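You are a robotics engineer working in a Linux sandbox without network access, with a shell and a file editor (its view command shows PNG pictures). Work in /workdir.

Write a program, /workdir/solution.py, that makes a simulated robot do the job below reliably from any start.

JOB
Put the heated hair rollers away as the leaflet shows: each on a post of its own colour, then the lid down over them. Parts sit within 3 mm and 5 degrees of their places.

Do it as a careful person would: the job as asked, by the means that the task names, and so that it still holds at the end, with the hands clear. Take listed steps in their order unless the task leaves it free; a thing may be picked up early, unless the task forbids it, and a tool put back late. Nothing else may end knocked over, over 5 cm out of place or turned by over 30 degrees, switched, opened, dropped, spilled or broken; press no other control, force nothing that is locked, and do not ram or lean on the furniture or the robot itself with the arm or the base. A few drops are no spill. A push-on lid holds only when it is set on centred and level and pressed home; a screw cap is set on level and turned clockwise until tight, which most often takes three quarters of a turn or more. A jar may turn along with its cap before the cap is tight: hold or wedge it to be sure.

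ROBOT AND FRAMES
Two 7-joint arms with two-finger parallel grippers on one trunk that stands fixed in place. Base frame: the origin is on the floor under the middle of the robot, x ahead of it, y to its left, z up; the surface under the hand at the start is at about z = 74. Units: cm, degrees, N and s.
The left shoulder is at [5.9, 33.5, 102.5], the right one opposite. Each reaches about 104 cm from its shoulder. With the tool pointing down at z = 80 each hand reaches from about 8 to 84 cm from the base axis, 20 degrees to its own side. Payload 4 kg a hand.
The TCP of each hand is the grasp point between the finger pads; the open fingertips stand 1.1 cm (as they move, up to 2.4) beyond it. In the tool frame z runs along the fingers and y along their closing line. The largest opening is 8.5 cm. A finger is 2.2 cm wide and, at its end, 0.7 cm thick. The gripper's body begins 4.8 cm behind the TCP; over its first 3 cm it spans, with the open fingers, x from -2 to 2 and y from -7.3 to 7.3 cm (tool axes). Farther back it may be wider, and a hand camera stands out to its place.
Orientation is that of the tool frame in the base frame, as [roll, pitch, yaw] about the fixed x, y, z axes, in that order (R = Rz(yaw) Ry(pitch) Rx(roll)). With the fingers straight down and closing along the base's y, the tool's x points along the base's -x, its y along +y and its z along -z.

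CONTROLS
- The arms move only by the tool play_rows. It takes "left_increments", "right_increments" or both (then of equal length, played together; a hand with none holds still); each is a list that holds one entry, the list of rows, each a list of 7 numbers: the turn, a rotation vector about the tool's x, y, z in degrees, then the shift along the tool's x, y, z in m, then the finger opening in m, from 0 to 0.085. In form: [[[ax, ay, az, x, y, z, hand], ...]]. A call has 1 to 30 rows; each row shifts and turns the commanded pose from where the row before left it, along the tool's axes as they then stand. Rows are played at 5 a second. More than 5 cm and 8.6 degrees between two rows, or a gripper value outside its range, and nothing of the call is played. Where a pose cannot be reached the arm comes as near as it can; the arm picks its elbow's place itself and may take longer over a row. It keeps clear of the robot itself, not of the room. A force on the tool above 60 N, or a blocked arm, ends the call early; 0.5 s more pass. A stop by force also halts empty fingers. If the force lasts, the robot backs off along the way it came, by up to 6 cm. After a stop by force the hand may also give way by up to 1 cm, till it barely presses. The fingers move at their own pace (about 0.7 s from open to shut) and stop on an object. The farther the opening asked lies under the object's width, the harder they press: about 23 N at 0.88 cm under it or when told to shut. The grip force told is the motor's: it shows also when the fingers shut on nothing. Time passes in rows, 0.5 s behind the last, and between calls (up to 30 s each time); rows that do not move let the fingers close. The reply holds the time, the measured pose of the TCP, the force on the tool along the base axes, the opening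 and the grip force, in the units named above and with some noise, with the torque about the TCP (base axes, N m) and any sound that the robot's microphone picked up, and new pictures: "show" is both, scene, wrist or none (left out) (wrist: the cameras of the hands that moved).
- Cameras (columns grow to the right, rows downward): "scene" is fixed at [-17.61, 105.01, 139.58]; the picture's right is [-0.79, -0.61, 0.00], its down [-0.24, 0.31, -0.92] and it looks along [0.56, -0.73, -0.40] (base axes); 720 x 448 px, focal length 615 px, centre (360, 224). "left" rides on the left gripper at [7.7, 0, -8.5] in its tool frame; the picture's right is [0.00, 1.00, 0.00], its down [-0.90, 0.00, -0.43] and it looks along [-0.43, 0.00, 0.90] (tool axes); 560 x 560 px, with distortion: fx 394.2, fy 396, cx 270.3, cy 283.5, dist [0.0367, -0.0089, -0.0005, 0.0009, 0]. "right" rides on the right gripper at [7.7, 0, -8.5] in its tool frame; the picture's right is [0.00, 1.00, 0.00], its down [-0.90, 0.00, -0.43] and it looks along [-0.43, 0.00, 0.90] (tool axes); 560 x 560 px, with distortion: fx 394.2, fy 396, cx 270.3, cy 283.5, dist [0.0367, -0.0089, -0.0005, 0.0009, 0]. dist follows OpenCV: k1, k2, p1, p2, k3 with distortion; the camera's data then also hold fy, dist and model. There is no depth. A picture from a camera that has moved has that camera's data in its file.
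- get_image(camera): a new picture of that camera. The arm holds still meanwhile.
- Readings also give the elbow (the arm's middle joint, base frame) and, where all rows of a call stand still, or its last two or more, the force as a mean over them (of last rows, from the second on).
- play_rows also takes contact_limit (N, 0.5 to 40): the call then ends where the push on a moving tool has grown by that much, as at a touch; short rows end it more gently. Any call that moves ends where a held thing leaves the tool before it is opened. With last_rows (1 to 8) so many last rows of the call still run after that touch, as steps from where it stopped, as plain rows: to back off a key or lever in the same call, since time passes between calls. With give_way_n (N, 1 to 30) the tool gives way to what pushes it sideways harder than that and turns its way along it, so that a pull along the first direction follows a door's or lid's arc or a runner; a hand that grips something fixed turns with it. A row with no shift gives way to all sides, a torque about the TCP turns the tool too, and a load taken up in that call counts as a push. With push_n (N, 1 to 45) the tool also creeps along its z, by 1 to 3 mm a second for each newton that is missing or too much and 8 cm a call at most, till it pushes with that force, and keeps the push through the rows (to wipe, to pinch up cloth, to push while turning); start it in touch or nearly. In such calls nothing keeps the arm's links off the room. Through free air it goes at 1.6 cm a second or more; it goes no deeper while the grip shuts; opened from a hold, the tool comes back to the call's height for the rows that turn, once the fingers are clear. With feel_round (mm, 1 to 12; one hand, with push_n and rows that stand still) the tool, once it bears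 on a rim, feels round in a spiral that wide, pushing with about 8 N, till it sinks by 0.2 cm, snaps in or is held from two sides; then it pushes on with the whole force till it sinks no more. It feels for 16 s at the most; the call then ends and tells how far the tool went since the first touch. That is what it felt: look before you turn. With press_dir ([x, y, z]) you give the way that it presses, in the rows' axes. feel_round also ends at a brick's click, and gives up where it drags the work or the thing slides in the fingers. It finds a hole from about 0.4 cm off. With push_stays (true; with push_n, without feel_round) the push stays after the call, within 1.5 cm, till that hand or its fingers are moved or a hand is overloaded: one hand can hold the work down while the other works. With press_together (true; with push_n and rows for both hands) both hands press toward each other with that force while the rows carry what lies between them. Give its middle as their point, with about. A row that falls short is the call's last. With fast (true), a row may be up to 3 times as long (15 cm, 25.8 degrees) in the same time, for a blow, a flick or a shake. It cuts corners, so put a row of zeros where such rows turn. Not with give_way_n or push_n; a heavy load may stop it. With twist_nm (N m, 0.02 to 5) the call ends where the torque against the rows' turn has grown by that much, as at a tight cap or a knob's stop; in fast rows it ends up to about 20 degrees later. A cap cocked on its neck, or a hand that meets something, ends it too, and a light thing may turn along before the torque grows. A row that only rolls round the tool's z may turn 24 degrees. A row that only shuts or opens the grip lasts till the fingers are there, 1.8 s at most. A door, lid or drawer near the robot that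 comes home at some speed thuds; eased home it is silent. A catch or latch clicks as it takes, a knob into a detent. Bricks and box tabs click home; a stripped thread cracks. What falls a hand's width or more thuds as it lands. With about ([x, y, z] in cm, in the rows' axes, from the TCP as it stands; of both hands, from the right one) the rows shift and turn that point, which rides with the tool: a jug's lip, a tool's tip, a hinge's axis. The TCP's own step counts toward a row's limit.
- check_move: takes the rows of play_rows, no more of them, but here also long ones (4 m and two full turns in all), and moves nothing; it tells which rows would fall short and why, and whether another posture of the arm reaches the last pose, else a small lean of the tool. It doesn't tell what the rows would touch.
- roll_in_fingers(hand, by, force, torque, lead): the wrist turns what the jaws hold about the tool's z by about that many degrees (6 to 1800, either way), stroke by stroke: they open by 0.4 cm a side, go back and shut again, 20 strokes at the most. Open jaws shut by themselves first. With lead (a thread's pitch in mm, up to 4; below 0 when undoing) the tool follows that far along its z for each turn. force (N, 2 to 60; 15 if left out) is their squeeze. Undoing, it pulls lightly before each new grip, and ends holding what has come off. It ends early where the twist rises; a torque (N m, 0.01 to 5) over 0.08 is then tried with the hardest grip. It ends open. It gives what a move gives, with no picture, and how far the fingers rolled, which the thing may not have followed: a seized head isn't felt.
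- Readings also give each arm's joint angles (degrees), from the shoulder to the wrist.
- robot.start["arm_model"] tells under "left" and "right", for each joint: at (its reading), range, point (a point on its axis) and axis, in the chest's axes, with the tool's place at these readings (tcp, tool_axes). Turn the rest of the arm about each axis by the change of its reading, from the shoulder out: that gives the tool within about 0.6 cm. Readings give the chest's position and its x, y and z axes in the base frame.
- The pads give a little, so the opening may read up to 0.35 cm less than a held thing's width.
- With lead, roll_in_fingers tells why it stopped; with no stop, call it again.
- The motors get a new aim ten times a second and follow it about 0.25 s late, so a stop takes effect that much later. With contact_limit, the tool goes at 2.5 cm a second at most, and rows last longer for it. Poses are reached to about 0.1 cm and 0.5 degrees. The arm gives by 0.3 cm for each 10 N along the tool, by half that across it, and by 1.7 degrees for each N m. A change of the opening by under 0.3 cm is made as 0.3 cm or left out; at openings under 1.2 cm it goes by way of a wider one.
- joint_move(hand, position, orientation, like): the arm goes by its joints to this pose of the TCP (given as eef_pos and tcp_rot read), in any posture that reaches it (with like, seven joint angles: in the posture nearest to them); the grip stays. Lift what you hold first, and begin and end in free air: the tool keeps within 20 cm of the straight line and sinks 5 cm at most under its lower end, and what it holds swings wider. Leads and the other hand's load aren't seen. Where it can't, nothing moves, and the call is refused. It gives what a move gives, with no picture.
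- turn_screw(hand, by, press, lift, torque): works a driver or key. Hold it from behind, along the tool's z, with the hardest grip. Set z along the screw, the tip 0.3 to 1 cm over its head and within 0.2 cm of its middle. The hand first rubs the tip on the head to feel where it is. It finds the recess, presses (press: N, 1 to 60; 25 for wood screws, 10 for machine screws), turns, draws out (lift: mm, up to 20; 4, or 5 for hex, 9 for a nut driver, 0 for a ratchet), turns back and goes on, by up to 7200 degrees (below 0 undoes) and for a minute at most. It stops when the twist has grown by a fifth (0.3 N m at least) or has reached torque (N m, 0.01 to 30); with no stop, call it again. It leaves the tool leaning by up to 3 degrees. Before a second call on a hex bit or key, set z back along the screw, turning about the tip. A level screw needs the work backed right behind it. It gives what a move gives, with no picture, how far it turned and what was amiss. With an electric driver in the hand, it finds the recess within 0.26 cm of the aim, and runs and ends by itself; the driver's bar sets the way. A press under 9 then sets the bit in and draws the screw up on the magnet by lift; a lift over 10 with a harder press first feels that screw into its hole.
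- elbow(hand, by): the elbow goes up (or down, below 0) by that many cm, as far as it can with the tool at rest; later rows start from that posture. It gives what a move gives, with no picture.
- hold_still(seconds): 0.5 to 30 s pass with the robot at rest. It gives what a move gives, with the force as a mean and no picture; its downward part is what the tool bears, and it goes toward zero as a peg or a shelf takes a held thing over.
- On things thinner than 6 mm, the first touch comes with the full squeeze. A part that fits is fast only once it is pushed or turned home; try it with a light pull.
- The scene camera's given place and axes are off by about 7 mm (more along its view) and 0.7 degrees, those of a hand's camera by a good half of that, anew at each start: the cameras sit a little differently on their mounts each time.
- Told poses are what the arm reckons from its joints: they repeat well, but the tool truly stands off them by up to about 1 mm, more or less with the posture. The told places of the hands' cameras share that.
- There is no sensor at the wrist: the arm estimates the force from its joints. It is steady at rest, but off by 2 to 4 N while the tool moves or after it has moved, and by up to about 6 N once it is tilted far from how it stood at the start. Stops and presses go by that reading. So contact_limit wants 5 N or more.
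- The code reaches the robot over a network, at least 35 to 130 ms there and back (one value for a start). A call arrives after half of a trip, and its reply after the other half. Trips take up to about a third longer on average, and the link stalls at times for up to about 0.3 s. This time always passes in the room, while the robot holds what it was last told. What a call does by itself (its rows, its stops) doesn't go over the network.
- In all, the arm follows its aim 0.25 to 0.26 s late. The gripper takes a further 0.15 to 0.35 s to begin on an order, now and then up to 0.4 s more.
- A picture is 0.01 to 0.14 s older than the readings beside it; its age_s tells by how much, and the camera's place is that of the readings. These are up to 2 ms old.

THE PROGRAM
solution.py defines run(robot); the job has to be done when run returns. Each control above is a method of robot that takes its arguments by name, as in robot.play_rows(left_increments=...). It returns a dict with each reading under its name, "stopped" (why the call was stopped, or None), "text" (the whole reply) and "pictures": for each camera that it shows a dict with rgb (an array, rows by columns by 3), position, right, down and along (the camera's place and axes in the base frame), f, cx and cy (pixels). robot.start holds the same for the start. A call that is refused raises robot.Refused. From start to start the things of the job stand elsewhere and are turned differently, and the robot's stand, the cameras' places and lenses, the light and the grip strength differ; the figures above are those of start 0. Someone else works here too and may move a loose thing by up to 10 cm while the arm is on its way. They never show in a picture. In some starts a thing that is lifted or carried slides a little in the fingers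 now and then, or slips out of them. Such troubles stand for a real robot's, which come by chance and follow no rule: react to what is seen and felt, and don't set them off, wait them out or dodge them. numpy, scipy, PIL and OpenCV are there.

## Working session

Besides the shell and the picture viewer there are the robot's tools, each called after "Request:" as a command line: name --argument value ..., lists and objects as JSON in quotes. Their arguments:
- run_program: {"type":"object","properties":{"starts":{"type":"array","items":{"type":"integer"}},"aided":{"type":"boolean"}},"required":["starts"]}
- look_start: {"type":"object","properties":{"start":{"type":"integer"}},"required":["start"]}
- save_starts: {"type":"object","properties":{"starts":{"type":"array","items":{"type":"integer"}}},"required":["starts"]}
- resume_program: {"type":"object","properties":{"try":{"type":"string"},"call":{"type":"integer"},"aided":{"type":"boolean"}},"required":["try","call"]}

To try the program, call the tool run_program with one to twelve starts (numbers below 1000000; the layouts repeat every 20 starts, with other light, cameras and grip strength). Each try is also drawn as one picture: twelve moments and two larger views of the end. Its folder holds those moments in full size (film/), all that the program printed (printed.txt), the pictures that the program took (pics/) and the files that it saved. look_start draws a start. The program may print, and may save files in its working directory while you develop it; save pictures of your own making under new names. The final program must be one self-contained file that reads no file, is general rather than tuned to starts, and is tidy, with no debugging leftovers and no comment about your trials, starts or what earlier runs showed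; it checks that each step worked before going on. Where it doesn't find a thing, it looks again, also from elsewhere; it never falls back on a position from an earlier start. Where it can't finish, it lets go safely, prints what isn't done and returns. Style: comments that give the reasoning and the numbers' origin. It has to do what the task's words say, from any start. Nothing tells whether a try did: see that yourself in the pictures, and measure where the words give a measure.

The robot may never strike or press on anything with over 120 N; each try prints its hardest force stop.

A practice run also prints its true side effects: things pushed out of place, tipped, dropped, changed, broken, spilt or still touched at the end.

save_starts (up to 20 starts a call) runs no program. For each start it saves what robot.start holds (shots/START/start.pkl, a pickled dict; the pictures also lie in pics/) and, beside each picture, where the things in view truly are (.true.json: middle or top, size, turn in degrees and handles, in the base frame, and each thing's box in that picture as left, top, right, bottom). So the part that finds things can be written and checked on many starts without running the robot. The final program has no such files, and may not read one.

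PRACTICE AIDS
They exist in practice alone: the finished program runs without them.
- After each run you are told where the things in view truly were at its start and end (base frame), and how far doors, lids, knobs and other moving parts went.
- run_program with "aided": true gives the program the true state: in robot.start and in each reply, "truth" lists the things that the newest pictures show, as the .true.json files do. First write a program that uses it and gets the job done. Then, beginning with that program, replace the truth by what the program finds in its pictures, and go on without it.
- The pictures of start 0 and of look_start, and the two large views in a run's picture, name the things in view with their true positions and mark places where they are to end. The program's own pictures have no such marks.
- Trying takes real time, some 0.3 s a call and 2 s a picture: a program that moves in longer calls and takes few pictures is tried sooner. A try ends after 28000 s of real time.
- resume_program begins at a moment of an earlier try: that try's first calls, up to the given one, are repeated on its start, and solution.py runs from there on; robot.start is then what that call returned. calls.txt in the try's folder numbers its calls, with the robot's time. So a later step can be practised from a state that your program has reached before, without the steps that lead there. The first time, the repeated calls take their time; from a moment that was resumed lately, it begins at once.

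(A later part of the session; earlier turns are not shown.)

```bash
cd /workdir && ls && ls src dev && wc -l src/* && cat build.sh && cat src/a_head* src/b_geometry*
```

```text
__pycache__
build.sh
cases
dev
lg.sh
pics
runs
shots
solution.py
src
src_v1
start0
view
dev:
aided_job.py
arm.py
base.py
c1.py
c2.py
cams.py
drop.py
ed.py
f1.py
f2.py
f3.py
f4.py
f5.py
fake.py
fk.sh
g1.py
g10.py
g11.py
g12.py
g13.py
g14.py
g2.py
g3.py
g3b.py
g4.py
g5.py
g6.py
g7.py
g8.py
g9.py
grid.py
k1.py
k2.py
kin.py
lab.py
lab2.py
m1.py
m2.py
m3.py
m4.py
m5.py
m6.py
mont.py
n0.py
n1.py
n2.py
ortho.py
s2.py
sh.py
sh2.py
spy.py
summ.py
t1.py
t2.py
t3.py
t4.py
t5.py
t6.py
t7.py
t8.py
t9.py
v1.py

src:
a_head.py
b_geometry.py
c_arm.py
d_world.py
e_finding.py
e_vision.py
f_hand.py
g_plan.py
h_job.py
   39 src/a_head.py
  153 src/b_geometry.py
  103 src/c_arm.py
  175 src/d_world.py
  424 src/e_finding.py
  177 src/e_vision.py
  233 src/f_hand.py
  144 src/g_plan.py
  378 src/h_job.py
 1826 total
#!/bin/bash
cd /workdir; cat src/a_head.py src/b_geometry.py src/c_arm.py src/d_world.py src/e_vision.py src/e_finding.py src/f_hand.py src/g_plan.py src/h_job.py "$@" > solution.py; python -m py_compile solution.py && wc solution.py
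"""Puts the heated hair rollers away in the leaflet's order: purple, pink, teal, then the lid.

Everything is found with the two hand cameras, by fitting the known shapes to the edges in the
pictures. Each thing is measured again just before it is gripped, and once more in the fingers
just before it is set down, so a thing that has been moved or has slid is followed.
Lengths are in cm, angles in degrees, forces in N, places in the base frame.
"""
from collections import Counter, namedtuple
from functools import lru_cache
from itertools import islice, product

import cv2
import numpy as np
from scipy.spatial.transform import Rotation

# Sizes of the things, triangulated from close pictures; boxes are given as x, y, z.
TABLE = 74.0                            # the working height that the task gives
TABLE_FRONT, TABLE_BACK = 42.0, 39.0    # from the board's middle to the table's front edge and to the back wall
SIDE_WALL, SIDE_WALL_FRONT = 58.5, 33.0  # from the board's middle to the wall on the right and to its front end
BOARD = np.array([33.0, 70.0, 1.0])
LEAFLET_WIDTH, LEAFLET_LENGTH, LEAFLET_LEAN, LEAFLET_GAP = 42.3, 29.9, 29.5, 2.0
HEATER = np.array([17.2, 24.4, 4.2])    # x points from the teal row to the purple one
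DECK = np.array([16.0, 23.1])           # the dark plate that carries the posts; the lid fits round it
LEDGE = 3.4                             # height of the white rim that the lid rests on
POST = 4.6
LENGTH, DOT = 6.2, 0.4                  # of every roller; radius of the white dot on its closed end
RIM, WAIST = 0.6, 0.08                  # length of the rim at each end, and how much thinner the roller is between
LID = np.array([16.8, 23.8, 8.2])
HANDLE = np.array([1.55, 7.0, 2.4])

# In the leaflet's order. row is the x of the posts in the heater's frame, pitch their spacing.
Kind = namedtuple("Kind", "name radius post_radius row pitch count")
KINDS = (Kind("purple", 1.90, 0.9, 4.92, 5.525, 4),
         Kind("pink", 1.50, 0.7, -0.51, 5.525, 4),
         Kind("teal", 1.15, 0.5, -5.43, 4.42, 5))


class Mishap(Exception):
    """A step did not work; the hand is made free and the job is planned anew."""


# ---------------------------------------------------------------- geometry

X, Y, Z = np.eye(3)
DOWN = np.diag([-1.0, 1.0, -1.0])       # the tool pointing down and closing along y


def norm(v):
    return np.linalg.norm(v, axis=-1)


def unit(v):
    return v / np.maximum(norm(v), 1e-9)[..., None]


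def wrap(degrees, period=360):
    return (degrees + period / 2) % period - period / 2


def heading(v):
    return np.degrees(np.arctan2(v[..., 1], v[..., 0]))


def angle(a, b):
    return np.degrees(np.arctan2(norm(np.cross(a, b)), (a * b).sum(-1)))


def turns(axis, degrees):
    """Rotation matrices about a unit axis, for one angle or an array of them."""
    a = np.radians(np.asarray(degrees, float))[..., None, None]
    k = np.cross(np.eye(3), axis)
    return np.eye(3) + np.sin(a) * k + (1 - np.cos(a)) * (k @ k)


def swing(a, b, share=1.0):
    """The shortest turn from direction a to direction b, or a share of it."""
    return turns(unit(np.cross(a, b)), share * angle(a, b))


def circle(count):
    """Points on the unit circle in the xy plane."""
    return turns(Z, np.arange(count) * 360 / count) @ X


def grid(*axes):
    return np.stack(np.meshgrid(*axes, indexing="ij"), -1).reshape(-1, len(axes))


class Pose:
    """Places p with axes R (in columns), one or an array. a @ b chains them, a(points) maps points."""

    def __init__(self, p=(0.0, 0.0, 0.0), R=np.eye(3)):
        shape = np.broadcast_shapes(np.shape(p)[:-1], np.shape(R)[:-2])
        self.p = np.broadcast_to(np.asarray(p, float), shape + (3,))
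        self.R = np.broadcast_to(R, shape + (3, 3))
        self.x, self.y, self.z = self.R[..., 0], self.R[..., 1], self.R[..., 2]

    def __matmul__(self, other):
        return Pose(self.p + (self.R @ other.p[..., None])[..., 0], self.R @ other.R)

    def __call__(self, points):
        return points @ self.R.swapaxes(-1, -2) + (self.p if self.p.ndim == 1 else self.p[..., None, :])

    def __add__(self, shift):
        return Pose(self.p + shift, self.R)

    def __getitem__(self, index):
        return Pose(self.p[index], self.R[index])

    def __len__(self):
        return len(self.p)

    def __bool__(self):
        return self.p.size > 0

    def inverse(self):
        return Pose(-(self.p[..., None, :] @ self.R)[..., 0, :], self.R.swapaxes(-1, -2))

    def raised_to(self, z):
        return self + np.maximum(0.0, z - self.p[..., 2:]) * Z


def join(*poses):
    return Pose(np.vstack([a.p.reshape(-1, 3) for a in poses]), np.vstack([a.R.reshape(-1, 3, 3) for a in poses]))


def nudge(six):
    """The small motion made of a shift and a rotation vector."""
    return Pose(six[:3], Rotation.from_rotvec(six[3:], degrees=True).as_matrix())


def line(a, b, long_way=False, step=3.5):
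    """Poses from a (left out) to b, within the limits of a row (5 cm, 8.6 degrees). The tool's z
    swings the short way while the tool rolls about it, so it never leans more than at the ends."""
    rest = (swing(a.z, b.z) @ a.R).T @ b.R
    roll = heading(rest[:, 0])
    roll -= long_way * np.copysign(360, roll)
    count = int(max(norm(b.p - a.p) / step, np.hypot(roll, angle(a.z, b.z)) / 7)) + 1
    share = np.arange(1, count + 1) / count
    return Pose(a.p + share[:, None] * (b.p - a.p), swing(a.z, b.z, share) @ a.R @ turns(Z, share * roll))


class Solid:
    """A box or, if round, a cylinder about its z axis; the pose is that of its middle."""

    def __init__(self, pose, size, round=False):
        self.pose, self.half, self.round = pose, np.asarray(size, float) / 2, round

    def moved(self, frame):
        return Solid(frame @ self.pose, 2 * self.half, self.round)

    def grown(self, by):
        return Solid(self.pose, 2 * (self.half + by), self.round)

    def top(self):
        return self.pose.p[2] + np.abs(self.pose.R[2]) @ self.half

    def distance(self, points):
        """From the surface; below 0 inside."""
        q = np.abs((points - self.pose.p) @ self.pose.R)
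        if self.round:
            gaps = np.hypot(q[..., 0], q[..., 1]) - self.half[0], q[..., 2] - self.half[2]
        else:
            gaps = np.moveaxis(q - self.half, -1, 0)
        return np.sqrt(sum(np.maximum(g, 0) ** 2 for g in gaps)) + np.minimum(np.max(gaps, 0), 0)

    def hides(self, eye, points, grow=0.0):
        """Whether the sight line from eye to each point passes through the solid grown by so much."""
        o, d, half = (eye - self.pose.p) @ self.pose.R, (points - eye) @ self.pose.R + 1e-9, self.half + grow
        ends = np.stack([(-half - o) / d, (half - o) / d])
        enter, leave = ends.min(0).max(-1), ends.max(0).min(-1)
        hit = (enter < leave) & (leave > 0) & (enter < 1)
        if self.round:
            nearest = np.clip(-(d[..., :2] @ o[:2]) / (d[..., :2] ** 2).sum(-1), enter, np.minimum(leave, 1))
            hit &= norm(o[:2] + nearest[..., None] * d[..., :2]) < half[0]
        return hit

    def skin(self, spacing):
        """Points on the surface."""
        axes = [np.linspace(-h, h, int(2 * h / spacing) + 2) for h in self.half]
        if self.round:
            return self.pose((circle(12) * self.half[0] + axes[2][:, None, None] * Z).reshape(-1, 3))
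        points = grid(*axes)
        return self.pose(points[(np.abs(points) > self.half - 1e-6).any(1)])


def box(low, high, frame=Pose()):
    return Solid(frame @ Pose(np.add(low, high) / 2), np.abs(np.subtract(high, low)))


def rod(a, b, radius):
    return Solid(Pose((a + b) / 2, swing(Z, b - a)), (2 * radius, 2 * radius, norm(b - a)), round=True)
```

```bash
cd /workdir && cat src/c_arm* src/d_world*
```

```text
# ---------------------------------------------------------------- the robot's shape and joints

def finger_tip(opening):
    """How far the fingertips stand beyond the TCP: the fingers swing back as they open."""
    return np.interp(opening, [2.3, 3.8, 5.0, 6.5, 8.5], [2.4, 2.3, 2.1, 1.8, 1.15])


def jaw_boxes(opening):
    """What the hand's own camera sees of it, in the tool frame: (box, gap to keep from other things).
    The sizes are the task's, filled in from pictures that one hand took of the other."""
    inner, tip = opening / 2, finger_tip(opening)
    parts = [(box((-2, -7.4, -9.5), (2, 7.4, -4.6)), 0.8)]
    for side in (-1, 1):
        parts += [(box((-1.1, side * inner, tip - 0.65), (1.1, side * (inner + 0.7), tip)), 0.15),
                  (box((-1.1, side * inner, tip - 3.9), (1.1, side * (inner + 1.35), tip - 0.65)), 0.15),
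                  (box((-1.4, side * inner, tip - 7.0), (1.4, side * (inner + 3.3), tip - 3.9)), 0.4)]
    return parts


@lru_cache(maxsize=None)
def hand_points(opening):
    """Points on the whole hand in the tool frame, and the gap that each is to keep."""
    parts = jaw_boxes(opening) + [(rod(-18 * Z, -7 * Z, 3.9), 1.0),                    # body
                                  (box((-5.6, -1.8, -13), (-3, 1.8, -8)), 1.0),        # plug
                                  (box((3.5, -2.5, -12.5), (10, 2.5, -7.5)), 1.2),     # camera
                                  (box((3.5, -5.5, -18), (9, 5.5, -15)), 1.5)]         # wrist module
    skins = [solid.skin(0.5 + 1.8 * gap) for solid, gap in parts]
    return np.vstack(skins), np.concatenate([np.full(len(s), gap) for s, (_, gap) in zip(skins, parts)])


class Arm:
    """Kinematics from robot.start["arm_model"]; q holds one posture in each row."""

    def __init__(self, start, name):
        model = start["arm_model"][name]
        self.points = np.add(model["point"], start["chest position"])
        self.axes = unit(np.array(model["axis"]))
        self.tool = Pose(np.add(model["tcp"], start["chest position"]), np.array(model["tool_axes"]).T)
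        self.low, self.high = np.array(model["range"]).T
        # Kept as it is with all joints at 0, where the arm stands straight up.
        points, axes, tool = self.forward(-np.array([model["at"]]))
        self.points, self.axes, self.tool = points[0], axes[0], tool[0]
        self.shoulder = np.append(self.points[0, :2], self.points[1, 2])
        self.upper, self.fore, self.hand = np.diff([*self.points[[1, 3, 5], 2], self.tool.p[2]])

    def forward(self, q):
        """The joints' places and axes, and the tool's pose."""
        R, shift = np.broadcast_to(np.eye(3), (len(q), 3, 3)), np.zeros((len(q), 3))
        points, axes = [], []
        for point, axis, degrees in zip(self.points, self.axes, q.T):
            points.append(R @ point + shift)
            axes.append(R @ axis)
            R = R @ turns(axis, degrees)
            shift = points[-1] - R @ point
        return np.stack(points, 1), np.stack(axes, 1), Pose(shift, R) @ self.tool

    def stretch(self, tool):
        """The distance from shoulder to wrist, as a share of the straight arm's."""
        return norm(tool.p - self.hand * tool.z - self.shoulder) / (self.upper + self.fore)

    def follow(self, q, tool):
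        """The least change of the joints that brings the tool there, which is how rows move the arm.
        Lengths count in units of 30 cm, about the hand's, so that they weigh like radians."""
        for _ in range(2):
            points, axes, now = self.forward(q)
            J = np.concatenate([np.cross(axes, now.p[:, None] - points) / 30, axes], 2)
            error = np.hstack([(tool.p - now.p) / 30, Rotation.from_matrix(tool.R @ now.R.swapaxes(1, 2)).as_rotvec()])
            q = q + np.degrees(J @ np.linalg.solve(J.swapaxes(1, 2) @ J + 1e-4 * np.eye(6), error[..., None]))[..., 0]
        return q

    def rough_postures(self, tool, swivel, bend):
        """Postures, good to 2 degrees, with the elbow swung by swivel off its highest place and the
        wrist bent the way of bend's sign. Tool poses or swivels may come as arrays."""
        span = tool.p - self.hand * tool.z - self.shoulder
        length, n = norm(span)[..., None], unit(span)
        along = np.clip((length ** 2 + self.upper ** 2 - self.fore ** 2) / (2 * length), -self.upper, self.upper)
        up, swivel = unit(Z - n[..., 2:] * n), np.radians(swivel)[..., None]
        upper = along * n + np.sqrt(self.upper ** 2 - along ** 2) * (np.cos(swivel) * up + np.sin(swivel) * np.cross(up, n))
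        q1, q2 = heading(upper), angle(upper, Z)
        A = turns(Z, q1) @ turns(Y, q2)
        fore = np.einsum("nji,nj->ni", A, span - upper)
        q3, q4 = heading(fore), angle(fore, Z)
        W = (A @ turns(Z, q3) @ turns(Y, q4)).swapaxes(1, 2) @ tool.R @ self.tool.R.T
        q5, q6, q7 = heading(W[..., 2]), angle(W[..., 2], Z), 180 - heading(W[:, 2])
        q = np.stack([q1, q2, q3, q4, q5, q6, q7], 1) * np.round(self.axes[:, 1] + self.axes[:, 2])
        return wrap(np.where(q[:, [5]] * bend < 0, q * [1, 1, 1, 1, 1, -1, 1] + [0, 0, 0, 0, 180, 0, 180], q))

    def postures(self, tool):
        """Postures for one tool pose: the elbow up to 60 degrees off its highest place, the wrist bent either way."""
        if not 0.33 < self.stretch(tool) < 0.99:
            return np.zeros((0, 7))
        return self.follow(np.vstack([self.rough_postures(tool, np.arange(-60, 61, 15), bend) for bend in (1, -1)]), tool)

    def freedom(self, q):
        """Degrees left to the nearest joint limit; the elbow's limit is the nearly straight arm."""
        return np.minimum(q - self.low, self.high - q).min(-1)

    def links(self, q):
        """Shoulder, elbow, wrist and the back of the gripper."""
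        points, _, tool = self.forward(q)
        return points[:, 1], points[:, 3], points[:, 5], tool.p - 18 * tool.z


# ---------------------------------------------------------------- what stands where

SURE = 0.7      # evidence from which on a roller's closed end counts as known; one clear sight of an end gives 1


def body_of(kind):
    return Solid(Pose(), (2 * kind.radius, 2 * kind.radius, LENGTH), round=True)


class Roller:
    """Its pose is that of its middle, with z toward the closed end."""

    def __init__(self, kind, pose, end_proof=0.0, askew=False):
        self.kind, self.pose = kind, pose
        self.end_proof = end_proof  # evidence that z does point to the closed end
        self.askew = askew          # it leans or lies among other things, where one picture cannot measure it
        self.inspections = 0

    def solid(self):
        return body_of(self.kind).moved(self.pose)

    def weigh(self, evidence):
        """Turns the pose round if the evidence now speaks for the other end."""
        self.end_proof += evidence
        if self.end_proof < 0:
            self.pose, self.end_proof = self.pose @ Pose(R=turns(X, 180)), -self.end_proof

    def upright(self):
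        return self.pose.z[2] > 0.7

    def on_end(self):
        return abs(self.pose.z[2]) > 0.7


class Post:
    """place is the foot of the post in the heater's frame."""

    def __init__(self, kind, index):
        self.kind, self.filled = kind, False
        self.place = np.array([kind.row, (index - (kind.count - 1) / 2) * kind.pitch, HEATER[2]])

    def seat(self, heater):
        return heater @ Pose(self.place + LENGTH / 2 * Z)

    def ring(self, heater):
        """The mark of its colour on the deck."""
        return Solid(heater @ Pose(self.place), (2 * self.kind.radius, 2 * self.kind.radius, 0), round=True)

    def solid(self, heater):
        if self.filled:
            return body_of(self.kind).moved(self.seat(heater))
        return rod(heater(self.place), heater(self.place + POST * Z), self.kind.post_radius)


def lying(direction):
    """The axes of a roller on its side whose closed end points that way (degrees); x is up."""
    return turns(Z, direction) @ np.array([Z, -Y, X]).T


def block(size, frame):
    """A box that stands on the frame's origin."""
    return Solid(frame @ Pose(size[2] / 2 * Z), size)


def lid_solids(lid):
    return [block(LID, lid), block(HANDLE, lid @ Pose(LID[2] * Z))]


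class World:
    """Board, heater and lid are given by the middle of their undersides, the leaflet by its span in y."""

    def __init__(self):
        self.board = self.leaflet = self.heater = self.lid = None
        self.posts = [Post(kind, i) for kind in KINDS for i in range(kind.count)]
        self.loose = []
        self.lid_in_hand = False
        self.trail = None           # where something was last lost from sight
        self.setbacks = Counter()   # tries of (a roller or a whole kind, hand, grip) since a roller was last seated

    def pose_of(self, thing):
        """Of a loose roller or of "lid"; None if it is lost from sight."""
        return self.lid if thing == "lid" else thing.pose if thing in self.loose else None

    def lacking(self, kind):
        return max(0, len(self.free_posts(kind)) - sum(roller.kind is kind for roller in self.loose))

    def missing(self):
        """How many things are not accounted for."""
        return sum(map(self.lacking, KINDS)) + (not self.heater) + (not self.lid)

    def over_heater(self, points):
        if not self.heater:
            return np.zeros(points.shape[:-1], bool)
        return (np.abs(self.heater.inverse()(points * [1, 1, 0] + self.heater.p[2] * Z)) < HEATER / 2)[..., :2].all(-1)

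    def strays(self):
        """The rollers that have fallen onto the heater or against something."""
        return [roller for roller in self.loose if roller.askew or self.over_heater(roller.pose.p)]

    def covered(self):
        """Whether the lid is up on the heater, in its place or not."""
        return bool(self.lid and self.heater) and self.lid.p[2] > self.heater.p[2] + 0.7

    def free_posts(self, kind):
        return [post for post in self.posts if post.kind is kind and not post.filled]

    def off_board(self, points):
        """How far outside the board's outline, below 0 on it."""
        return (np.abs(points - self.board.p) - BOARD / 2)[..., :2].max(-1)

    def surface(self, points, margin=0.0):
        return TABLE + BOARD[2] * (self.off_board(points) < margin)

    def leaflet_foot(self):
        """The leaflet leans back along this frame's z."""
        return Pose((self.board.p[0] + BOARD[0] / 2 + LEAFLET_GAP, 0, TABLE), turns(Y, LEAFLET_LEAN))

    def leaflet_solid(self, depth):
        return box((0, self.leaflet[0], 0), (depth, self.leaflet[1], LEAFLET_LENGTH), self.leaflet_foot())

    def furniture(self):
        """The board has its fixed place on the table, so it also tells where the walls are."""
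        x, y, _ = self.board.p
        return [box((x - TABLE_FRONT, -200, 0), (200, 200, TABLE)), block(BOARD, self.board), self.leaflet_solid(20),
                box((x + TABLE_BACK, -200, 0), (200, 200, 250)),
                box((x - SIDE_WALL_FRONT, -200, 0), (200, y - SIDE_WALL, 250))]

    def things(self, but=None):
        """All that is known to stand on the table, but for one roller, one post or "lid"."""
        solids = [roller.solid() for roller in self.loose if roller is not but]
        if self.heater:
            solids += [block(HEATER, self.heater)] + [post.solid(self.heater) for post in self.posts if post is not but]
        if self.lid and but != "lid":
            solids += lid_solids(self.lid)
        return solids

    def clear(self):
        """The height that passes over everything by 1.4 cm: over the lid on the board, or over what has come to lie higher."""
        solids = [roller.solid() for roller in self.loose] + (lid_solids(self.lid) if self.lid else [])
        return 1.4 + max([TABLE + BOARD[2] + LID[2] + HANDLE[2]] + [solid.top() for solid in solids])

    def slack(self, tools, opening, but=None):
        """For each solid and tool pose, the hand's distance as a multiple of the gap that it is to keep."""
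        points, gaps = hand_points(round(opening, 1))
        points = tools(points)
        owner, index = np.nonzero(points[..., 2] < self.clear() + 1)
        low, slacks = points[owner, index], [(solid.distance(points) / gaps).min(1) for solid in self.furniture()]
        for solid in self.things(but):
            near = np.abs(low - solid.pose.p).max(1) < norm(solid.half) + 1.5
            slacks.append(np.full(len(tools), np.inf))
            np.minimum.at(slacks[-1], owner[near], solid.distance(low[near]) / gaps[index[near]])
        return np.array(slacks)

    def crowding(self, tools, opening, but=None):
        """A cost for each tool pose that grows as the hand nears things; endless where a gap is not kept."""
        slack = self.slack(tools, opening, but)
        return np.where(slack < 1, np.inf, 8 / np.clip(slack, 1, 8) - 1).sum(0)

    def free_spots(self, shoulder):
        """Bare, flat places in easy reach of that shoulder, the best first and at least 7 cm apart."""
        x, y, _ = self.board.p
        spots = grid(np.arange(x - TABLE_FRONT + 14, x + 12, 1.5), np.arange(y - 42, y + 42, 1.5), [0.0])
        spots[:, 2] = self.surface(spots)
        room = np.min([solid.distance(spots + 3 * Z) for solid in self.things()], 0)
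        reach = norm((spots - shoulder)[:, :2])
        # 4.5 cm keep a lying roller off the board's edge and leave the fingers room round it.
        good = (np.abs(self.off_board(spots)) > 4.5) & (room > 4.5) & (36 < reach) & (reach < 66)
        merit = np.minimum(room, 9) - np.abs(spots[:, 1] - y + 8) / 12 - np.abs(spots[:, 0] - x + 20) / 10
        chosen = []
        for spot in spots[good][np.argsort(-merit[good])]:
            if all(norm(spot - other) > 7 for other in chosen):
                chosen.append(spot)
        return np.reshape(chosen, (-1, 3))
```

```bash
cd /workdir && cat src/e_vision.py
```

```text
# ---------------------------------------------------------------- pictures

# Hue (the direction of (ln R/G, ln B/G) as seen from grey), half its spread, and the saturations
# between which a pixel comes to count. From colour histograms; the lid's tint stays under 0.3.
COLOURS = {"purple": (63, 20, 0.28, 0.42), "pink": (19, 22, 0.20, 0.32), "teal": (180, 22, 0.25, 0.42),
           "wood": (-53, 20, 0.15, 0.25), "green": (-125, 25, 0.10, 0.17)}
GREEN = np.array([-0.135, -0.19])       # the board's (ln R/G, ln B/G) in white light

# A convex piece of a thing. Its colour ends at its outline; with sign -1 it is a hole in that colour.
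# waist narrows a roller between its rims.
Part = namedtuple("Part", "corners colour sign waist", defaults=[1, 1.0])
Edges = namedtuple("Edges", "view points normals pixels in_sight")
Fit = namedtuple("Fit", "pose matched quality")     # outline points that lie on an edge; their share of those in sight


def ramp(value, low, high):
    return np.clip((value - low) / (high - low), 0, 1)


def sample(image, pixels):
    """The image between its pixels; 0 outside it."""
    flat = pixels.reshape(-1, 2).astype(np.float32)
    rows = np.resize(flat, (len(flat) // 256 + 1, 256, 2))      # remap takes no list of over 32767
    values = cv2.remap(image, rows, None, cv2.INTER_LINEAR).reshape(-1, *image.shape[2:])
    return values[:len(flat)].reshape(pixels.shape[:-1] + image.shape[2:])


class View:
    """A picture from a hand's camera, sorted into the known colours."""

    def __init__(self, picture, hand):
        self.hand, self.tool, self.picture = hand, hand.pose, picture
        self.told = Pose(picture["position"], np.array([picture[axis] for axis in ("right", "down", "along")]).T)
        self.jaws = [solid.moved(self.tool) for solid, _ in jaw_boxes(hand.width)]
        self.robot = self.jaws + hand.other.body(hand.other.q)
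        self.load = hand.opaque_load()
        self.rgb = cv2.GaussianBlur(picture["rgb"].astype(np.float32), (0, 0), 0.8)
        self.bright = self.rgb.max(2)
        chroma = np.log((self.rgb[..., ::2] + 4) / (self.rgb[..., 1:2] + 4))    # the 4 calms the noise in the dark
        red, blue = chroma[..., 0], chroma[..., 1]
        # Each camera has its own cast. It is read off the board, the one thing that is greenish under any of them.
        greenish = (-0.25 < red) & (red < 0.12) & (blue < -0.12) & (red + blue < -0.15) & (self.bright > 60)
        if greenish.sum() > hand.green_seen:
            hand.green_seen, hand.cast = greenish.sum(), np.median(chroma[greenish], 0) - GREEN
        chroma = (chroma - hand.cast).astype(np.float32)
        hue, self.saturation = heading(chroma), norm(chroma)
        self.like = {name: ramp(np.abs(wrap(hue - middle)), spread + 5, spread - 5) * ramp(self.saturation, low, high)
                     * ramp(self.bright, 14, 26) for name, (middle, spread, low, high) in COLOURS.items()}
        self.like["bare"] = self.like["wood"] + self.like["green"]
        # A dot is paler than what is round it, by a fifth even through the lid; that much counts as a step of 1.
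        self.like["pale"] = 5 * np.log((self.rgb.min(2) + 4) / 260)

    def camera(self):
        return self.told @ self.hand.mount

    def pixels(self, points):
        local = self.camera().inverse()(points)
        depth = np.maximum(local[..., 2], 0.5)
        # Clipped well outside the picture, where the lens model would fold back.
        x, y = np.clip(local[..., 0] / depth, -1.5, 1.5), np.clip(local[..., 1] / depth, -1.5, 1.5)
        k1, k2, p1, p2, k3 = self.picture["dist"]
        r2 = x * x + y * y
        gain = 1 + r2 * (k1 + r2 * (k2 + r2 * k3)) + 2 * p1 * y + 2 * p2 * x
        return np.stack([self.picture["cx"] + self.picture["f"] * (x * gain + p2 * r2),
                         self.picture["cy"] + self.picture["fy"] * (y * gain + p1 * r2)], -1) - 0.5    # from a pixel's middle

    def scale(self, point):
        """Pixels to the cm there."""
        return self.picture["f"] / norm(point - self.camera().p)

    def commands(self, points):
        """Whether places on the table are seen well enough: from far off at a flat angle, a standing roller and
        a lying one look alike. Distance over the sine of the elevation is to stay under 100 cm."""
        sight = self.camera().p - points
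        return norm(sight) ** 2 < 100 * sight[..., 2]

    def at(self, image, points):
        return sample(image, self.pixels(points))

    def sees(self, points, blockers=()):
        """Which points are in the picture and not behind the robot or one of the blockers.
        They are raised a little for this, so that a blocker does not hide what lies on it."""
        pixels, eye = self.pixels(points), self.camera().p
        seen = ((pixels > 6) & (pixels < np.array(self.bright.shape[::-1]) - 7)).all(-1)
        for solid in self.robot + list(blockers):
            if seen.any():
                seen[seen] = ~solid.hides(eye, points[seen] + 0.2 * Z, 0.1)
        return seen

    def share(self, colour, points, blockers):
        """How much of the points is in sight, and how much of that has the colour."""
        seen = self.sees(points, blockers)
        return seen.mean(), self.at(self.like[colour], points)[seen].sum() / max(seen.sum(), 1)

    def without(self, solids):
        """An image that is 1, but 0 on the fingers, on the solids and 4 pixels round them."""
        image = np.ones_like(self.bright)
        for solid in self.jaws + solids:
            pixels = self.pixels(solid.skin(2.0))
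            pixels = pixels[(np.abs(pixels - len(image) / 2) < len(image)).all(1)]
            if len(pixels):
                hull = cv2.convexHull(np.round(pixels).astype(np.int32))
                cv2.polylines(cv2.fillConvexPoly(image, hull, 0), [hull], True, 0, 8)
        return image

    def outline(self, pose, part):
        """Points about 5 pixels apart on the outline of a part, in its own frame, and the outward normals."""
        pixels = self.pixels(pose(part.corners))
        first = cv2.convexHull(pixels.astype(np.float32), returnPoints=False)[:, 0]
        second = np.roll(first, -1)
        marks = np.append(0, np.cumsum(norm(pixels[second] - pixels[first])))
        count = int(np.clip(marks[-1] / 5, 12, 300))
        share, index = np.modf(np.interp((np.arange(count) + 0.5) / count * marks[-1], marks, np.arange(len(marks))))
        first, second = (ends[index.astype(int) % len(ends)] for ends in (first, second))
        points = part.corners[first] + share[:, None] * (part.corners[second] - part.corners[first])
        points[np.abs(points[:, 2]) < LENGTH / 2 - RIM, :2] *= part.waist
        return points, unit(pixels[second] - pixels[first])[:, ::-1] * [1, -1]

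    def edges(self, pose, parts, blockers, reach):
        """Along each normal of the parts' outlines, the strongest edge within reach (pixels) at which the
        colour changes the right way. Also how many outline points are in sight and could show one."""
        found, in_sight = [], 0
        offsets = np.arange(-reach - 2.5, reach + 2.6, 0.5)
        middle = offsets[5:-5]
        for part in parts:
            points, normals = self.outline(pose, part)
            seen = self.sees(pose(points), blockers)
            points, normals = points[seen], normals[seen]
            pixels = self.pixels(pose(points))
            lines = pixels[:, None] + offsets[:, None] * normals[:, None]
            like, rgb = sample(self.like[part.colour], lines), sample(self.rgb, lines)
            drop = part.sign * (like[:, :-10] - like[:, 10:])
            slope = norm(rgb[:, 7:-3] - rgb[:, 3:-7])
            best = (slope * ramp(drop, 0.2, 0.7) / (1 + (middle / reach) ** 2)).argmax(1)
            rows = np.arange(len(best))
            peak = np.maximum(slope - 0.6 * slope[rows, best, None], 0) * (np.abs(middle - middle[best, None]) < 2.1)
            shift = peak @ middle / (peak.sum(1) + 1e-6)
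            good = drop[rows, best] > 0.4
            found.append((points[good], normals[good], (pixels + shift[:, None] * normals)[good]))
            in_sight += np.where(good | (like.min(1, initial=1) < 0.5), 1, 0.3).sum()
        return Edges(self, *map(np.vstack, zip(*found)), in_sight)


def misfit(sights, pose):
    """In pixels, across the outline."""
    return np.concatenate([((edges.view.pixels(pose(edges.points)) - edges.pixels) * edges.normals).sum(1) for edges in sights])


def solve(residuals, x, sigma, weight, scale):
    """A robust least-squares step from x, for unknowns that are 0 give or take sigma.
    Residuals well over scale (pixels) belong to other edges and lose their say."""
    sigma, r = np.asarray(sigma, float), residuals(x)
    J = np.stack([(residuals(x + 0.01 * step) - r) / 0.01 for step in np.diag(sigma)], 1)
    now, change = x / np.maximum(sigma, 1e-9), np.zeros(len(x))
    for width in scale * np.array([4, 2.5, 1.5, 1, 1, 1]):
        w = weight / (1 + ((r + J @ change) / width) ** 2)
        change = -np.linalg.solve(J.T @ (w[:, None] * J) + np.eye(len(x)), J.T @ (w * r) + now)
    return x + change * sigma


def fit(views, parts, pose, sigma, blockers=()):
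    """Moves a thing until its parts' outlines lie on the pictures' edges, which are first sought within 0.6 cm.
    sigma tells how far it may be off the given pose: along its own three axes, then about them."""
    x = np.zeros(6)
    reach = np.clip(0.6 * views[0].scale(pose(parts[0].corners.mean(0))), 6, 16)
    for within in (reach, (reach + 3) / 2, 3):
        sights = [view.edges(pose @ nudge(x), parts, blockers, within) for view in views]
        count = sum(len(edges.points) for edges in sights)
        if count < 8:
            return Fit(pose, 0, 0.0)
        # Neighbouring points err alike: together they count as 20 measurements that are good to half a pixel.
        x = solve(lambda x: misfit(sights, pose @ nudge(x)), x, sigma, 80 / count, within / 4)
    # Between pictures the arm's own error of 0.1 cm adds another pixel.
    matched = (np.abs(misfit(sights, pose @ nudge(x))) < (1.3 if len(views) == 1 else 2.3)).sum()
    return Fit(pose @ nudge(x), matched, matched / sum(edges.in_sight for edges in sights))
```

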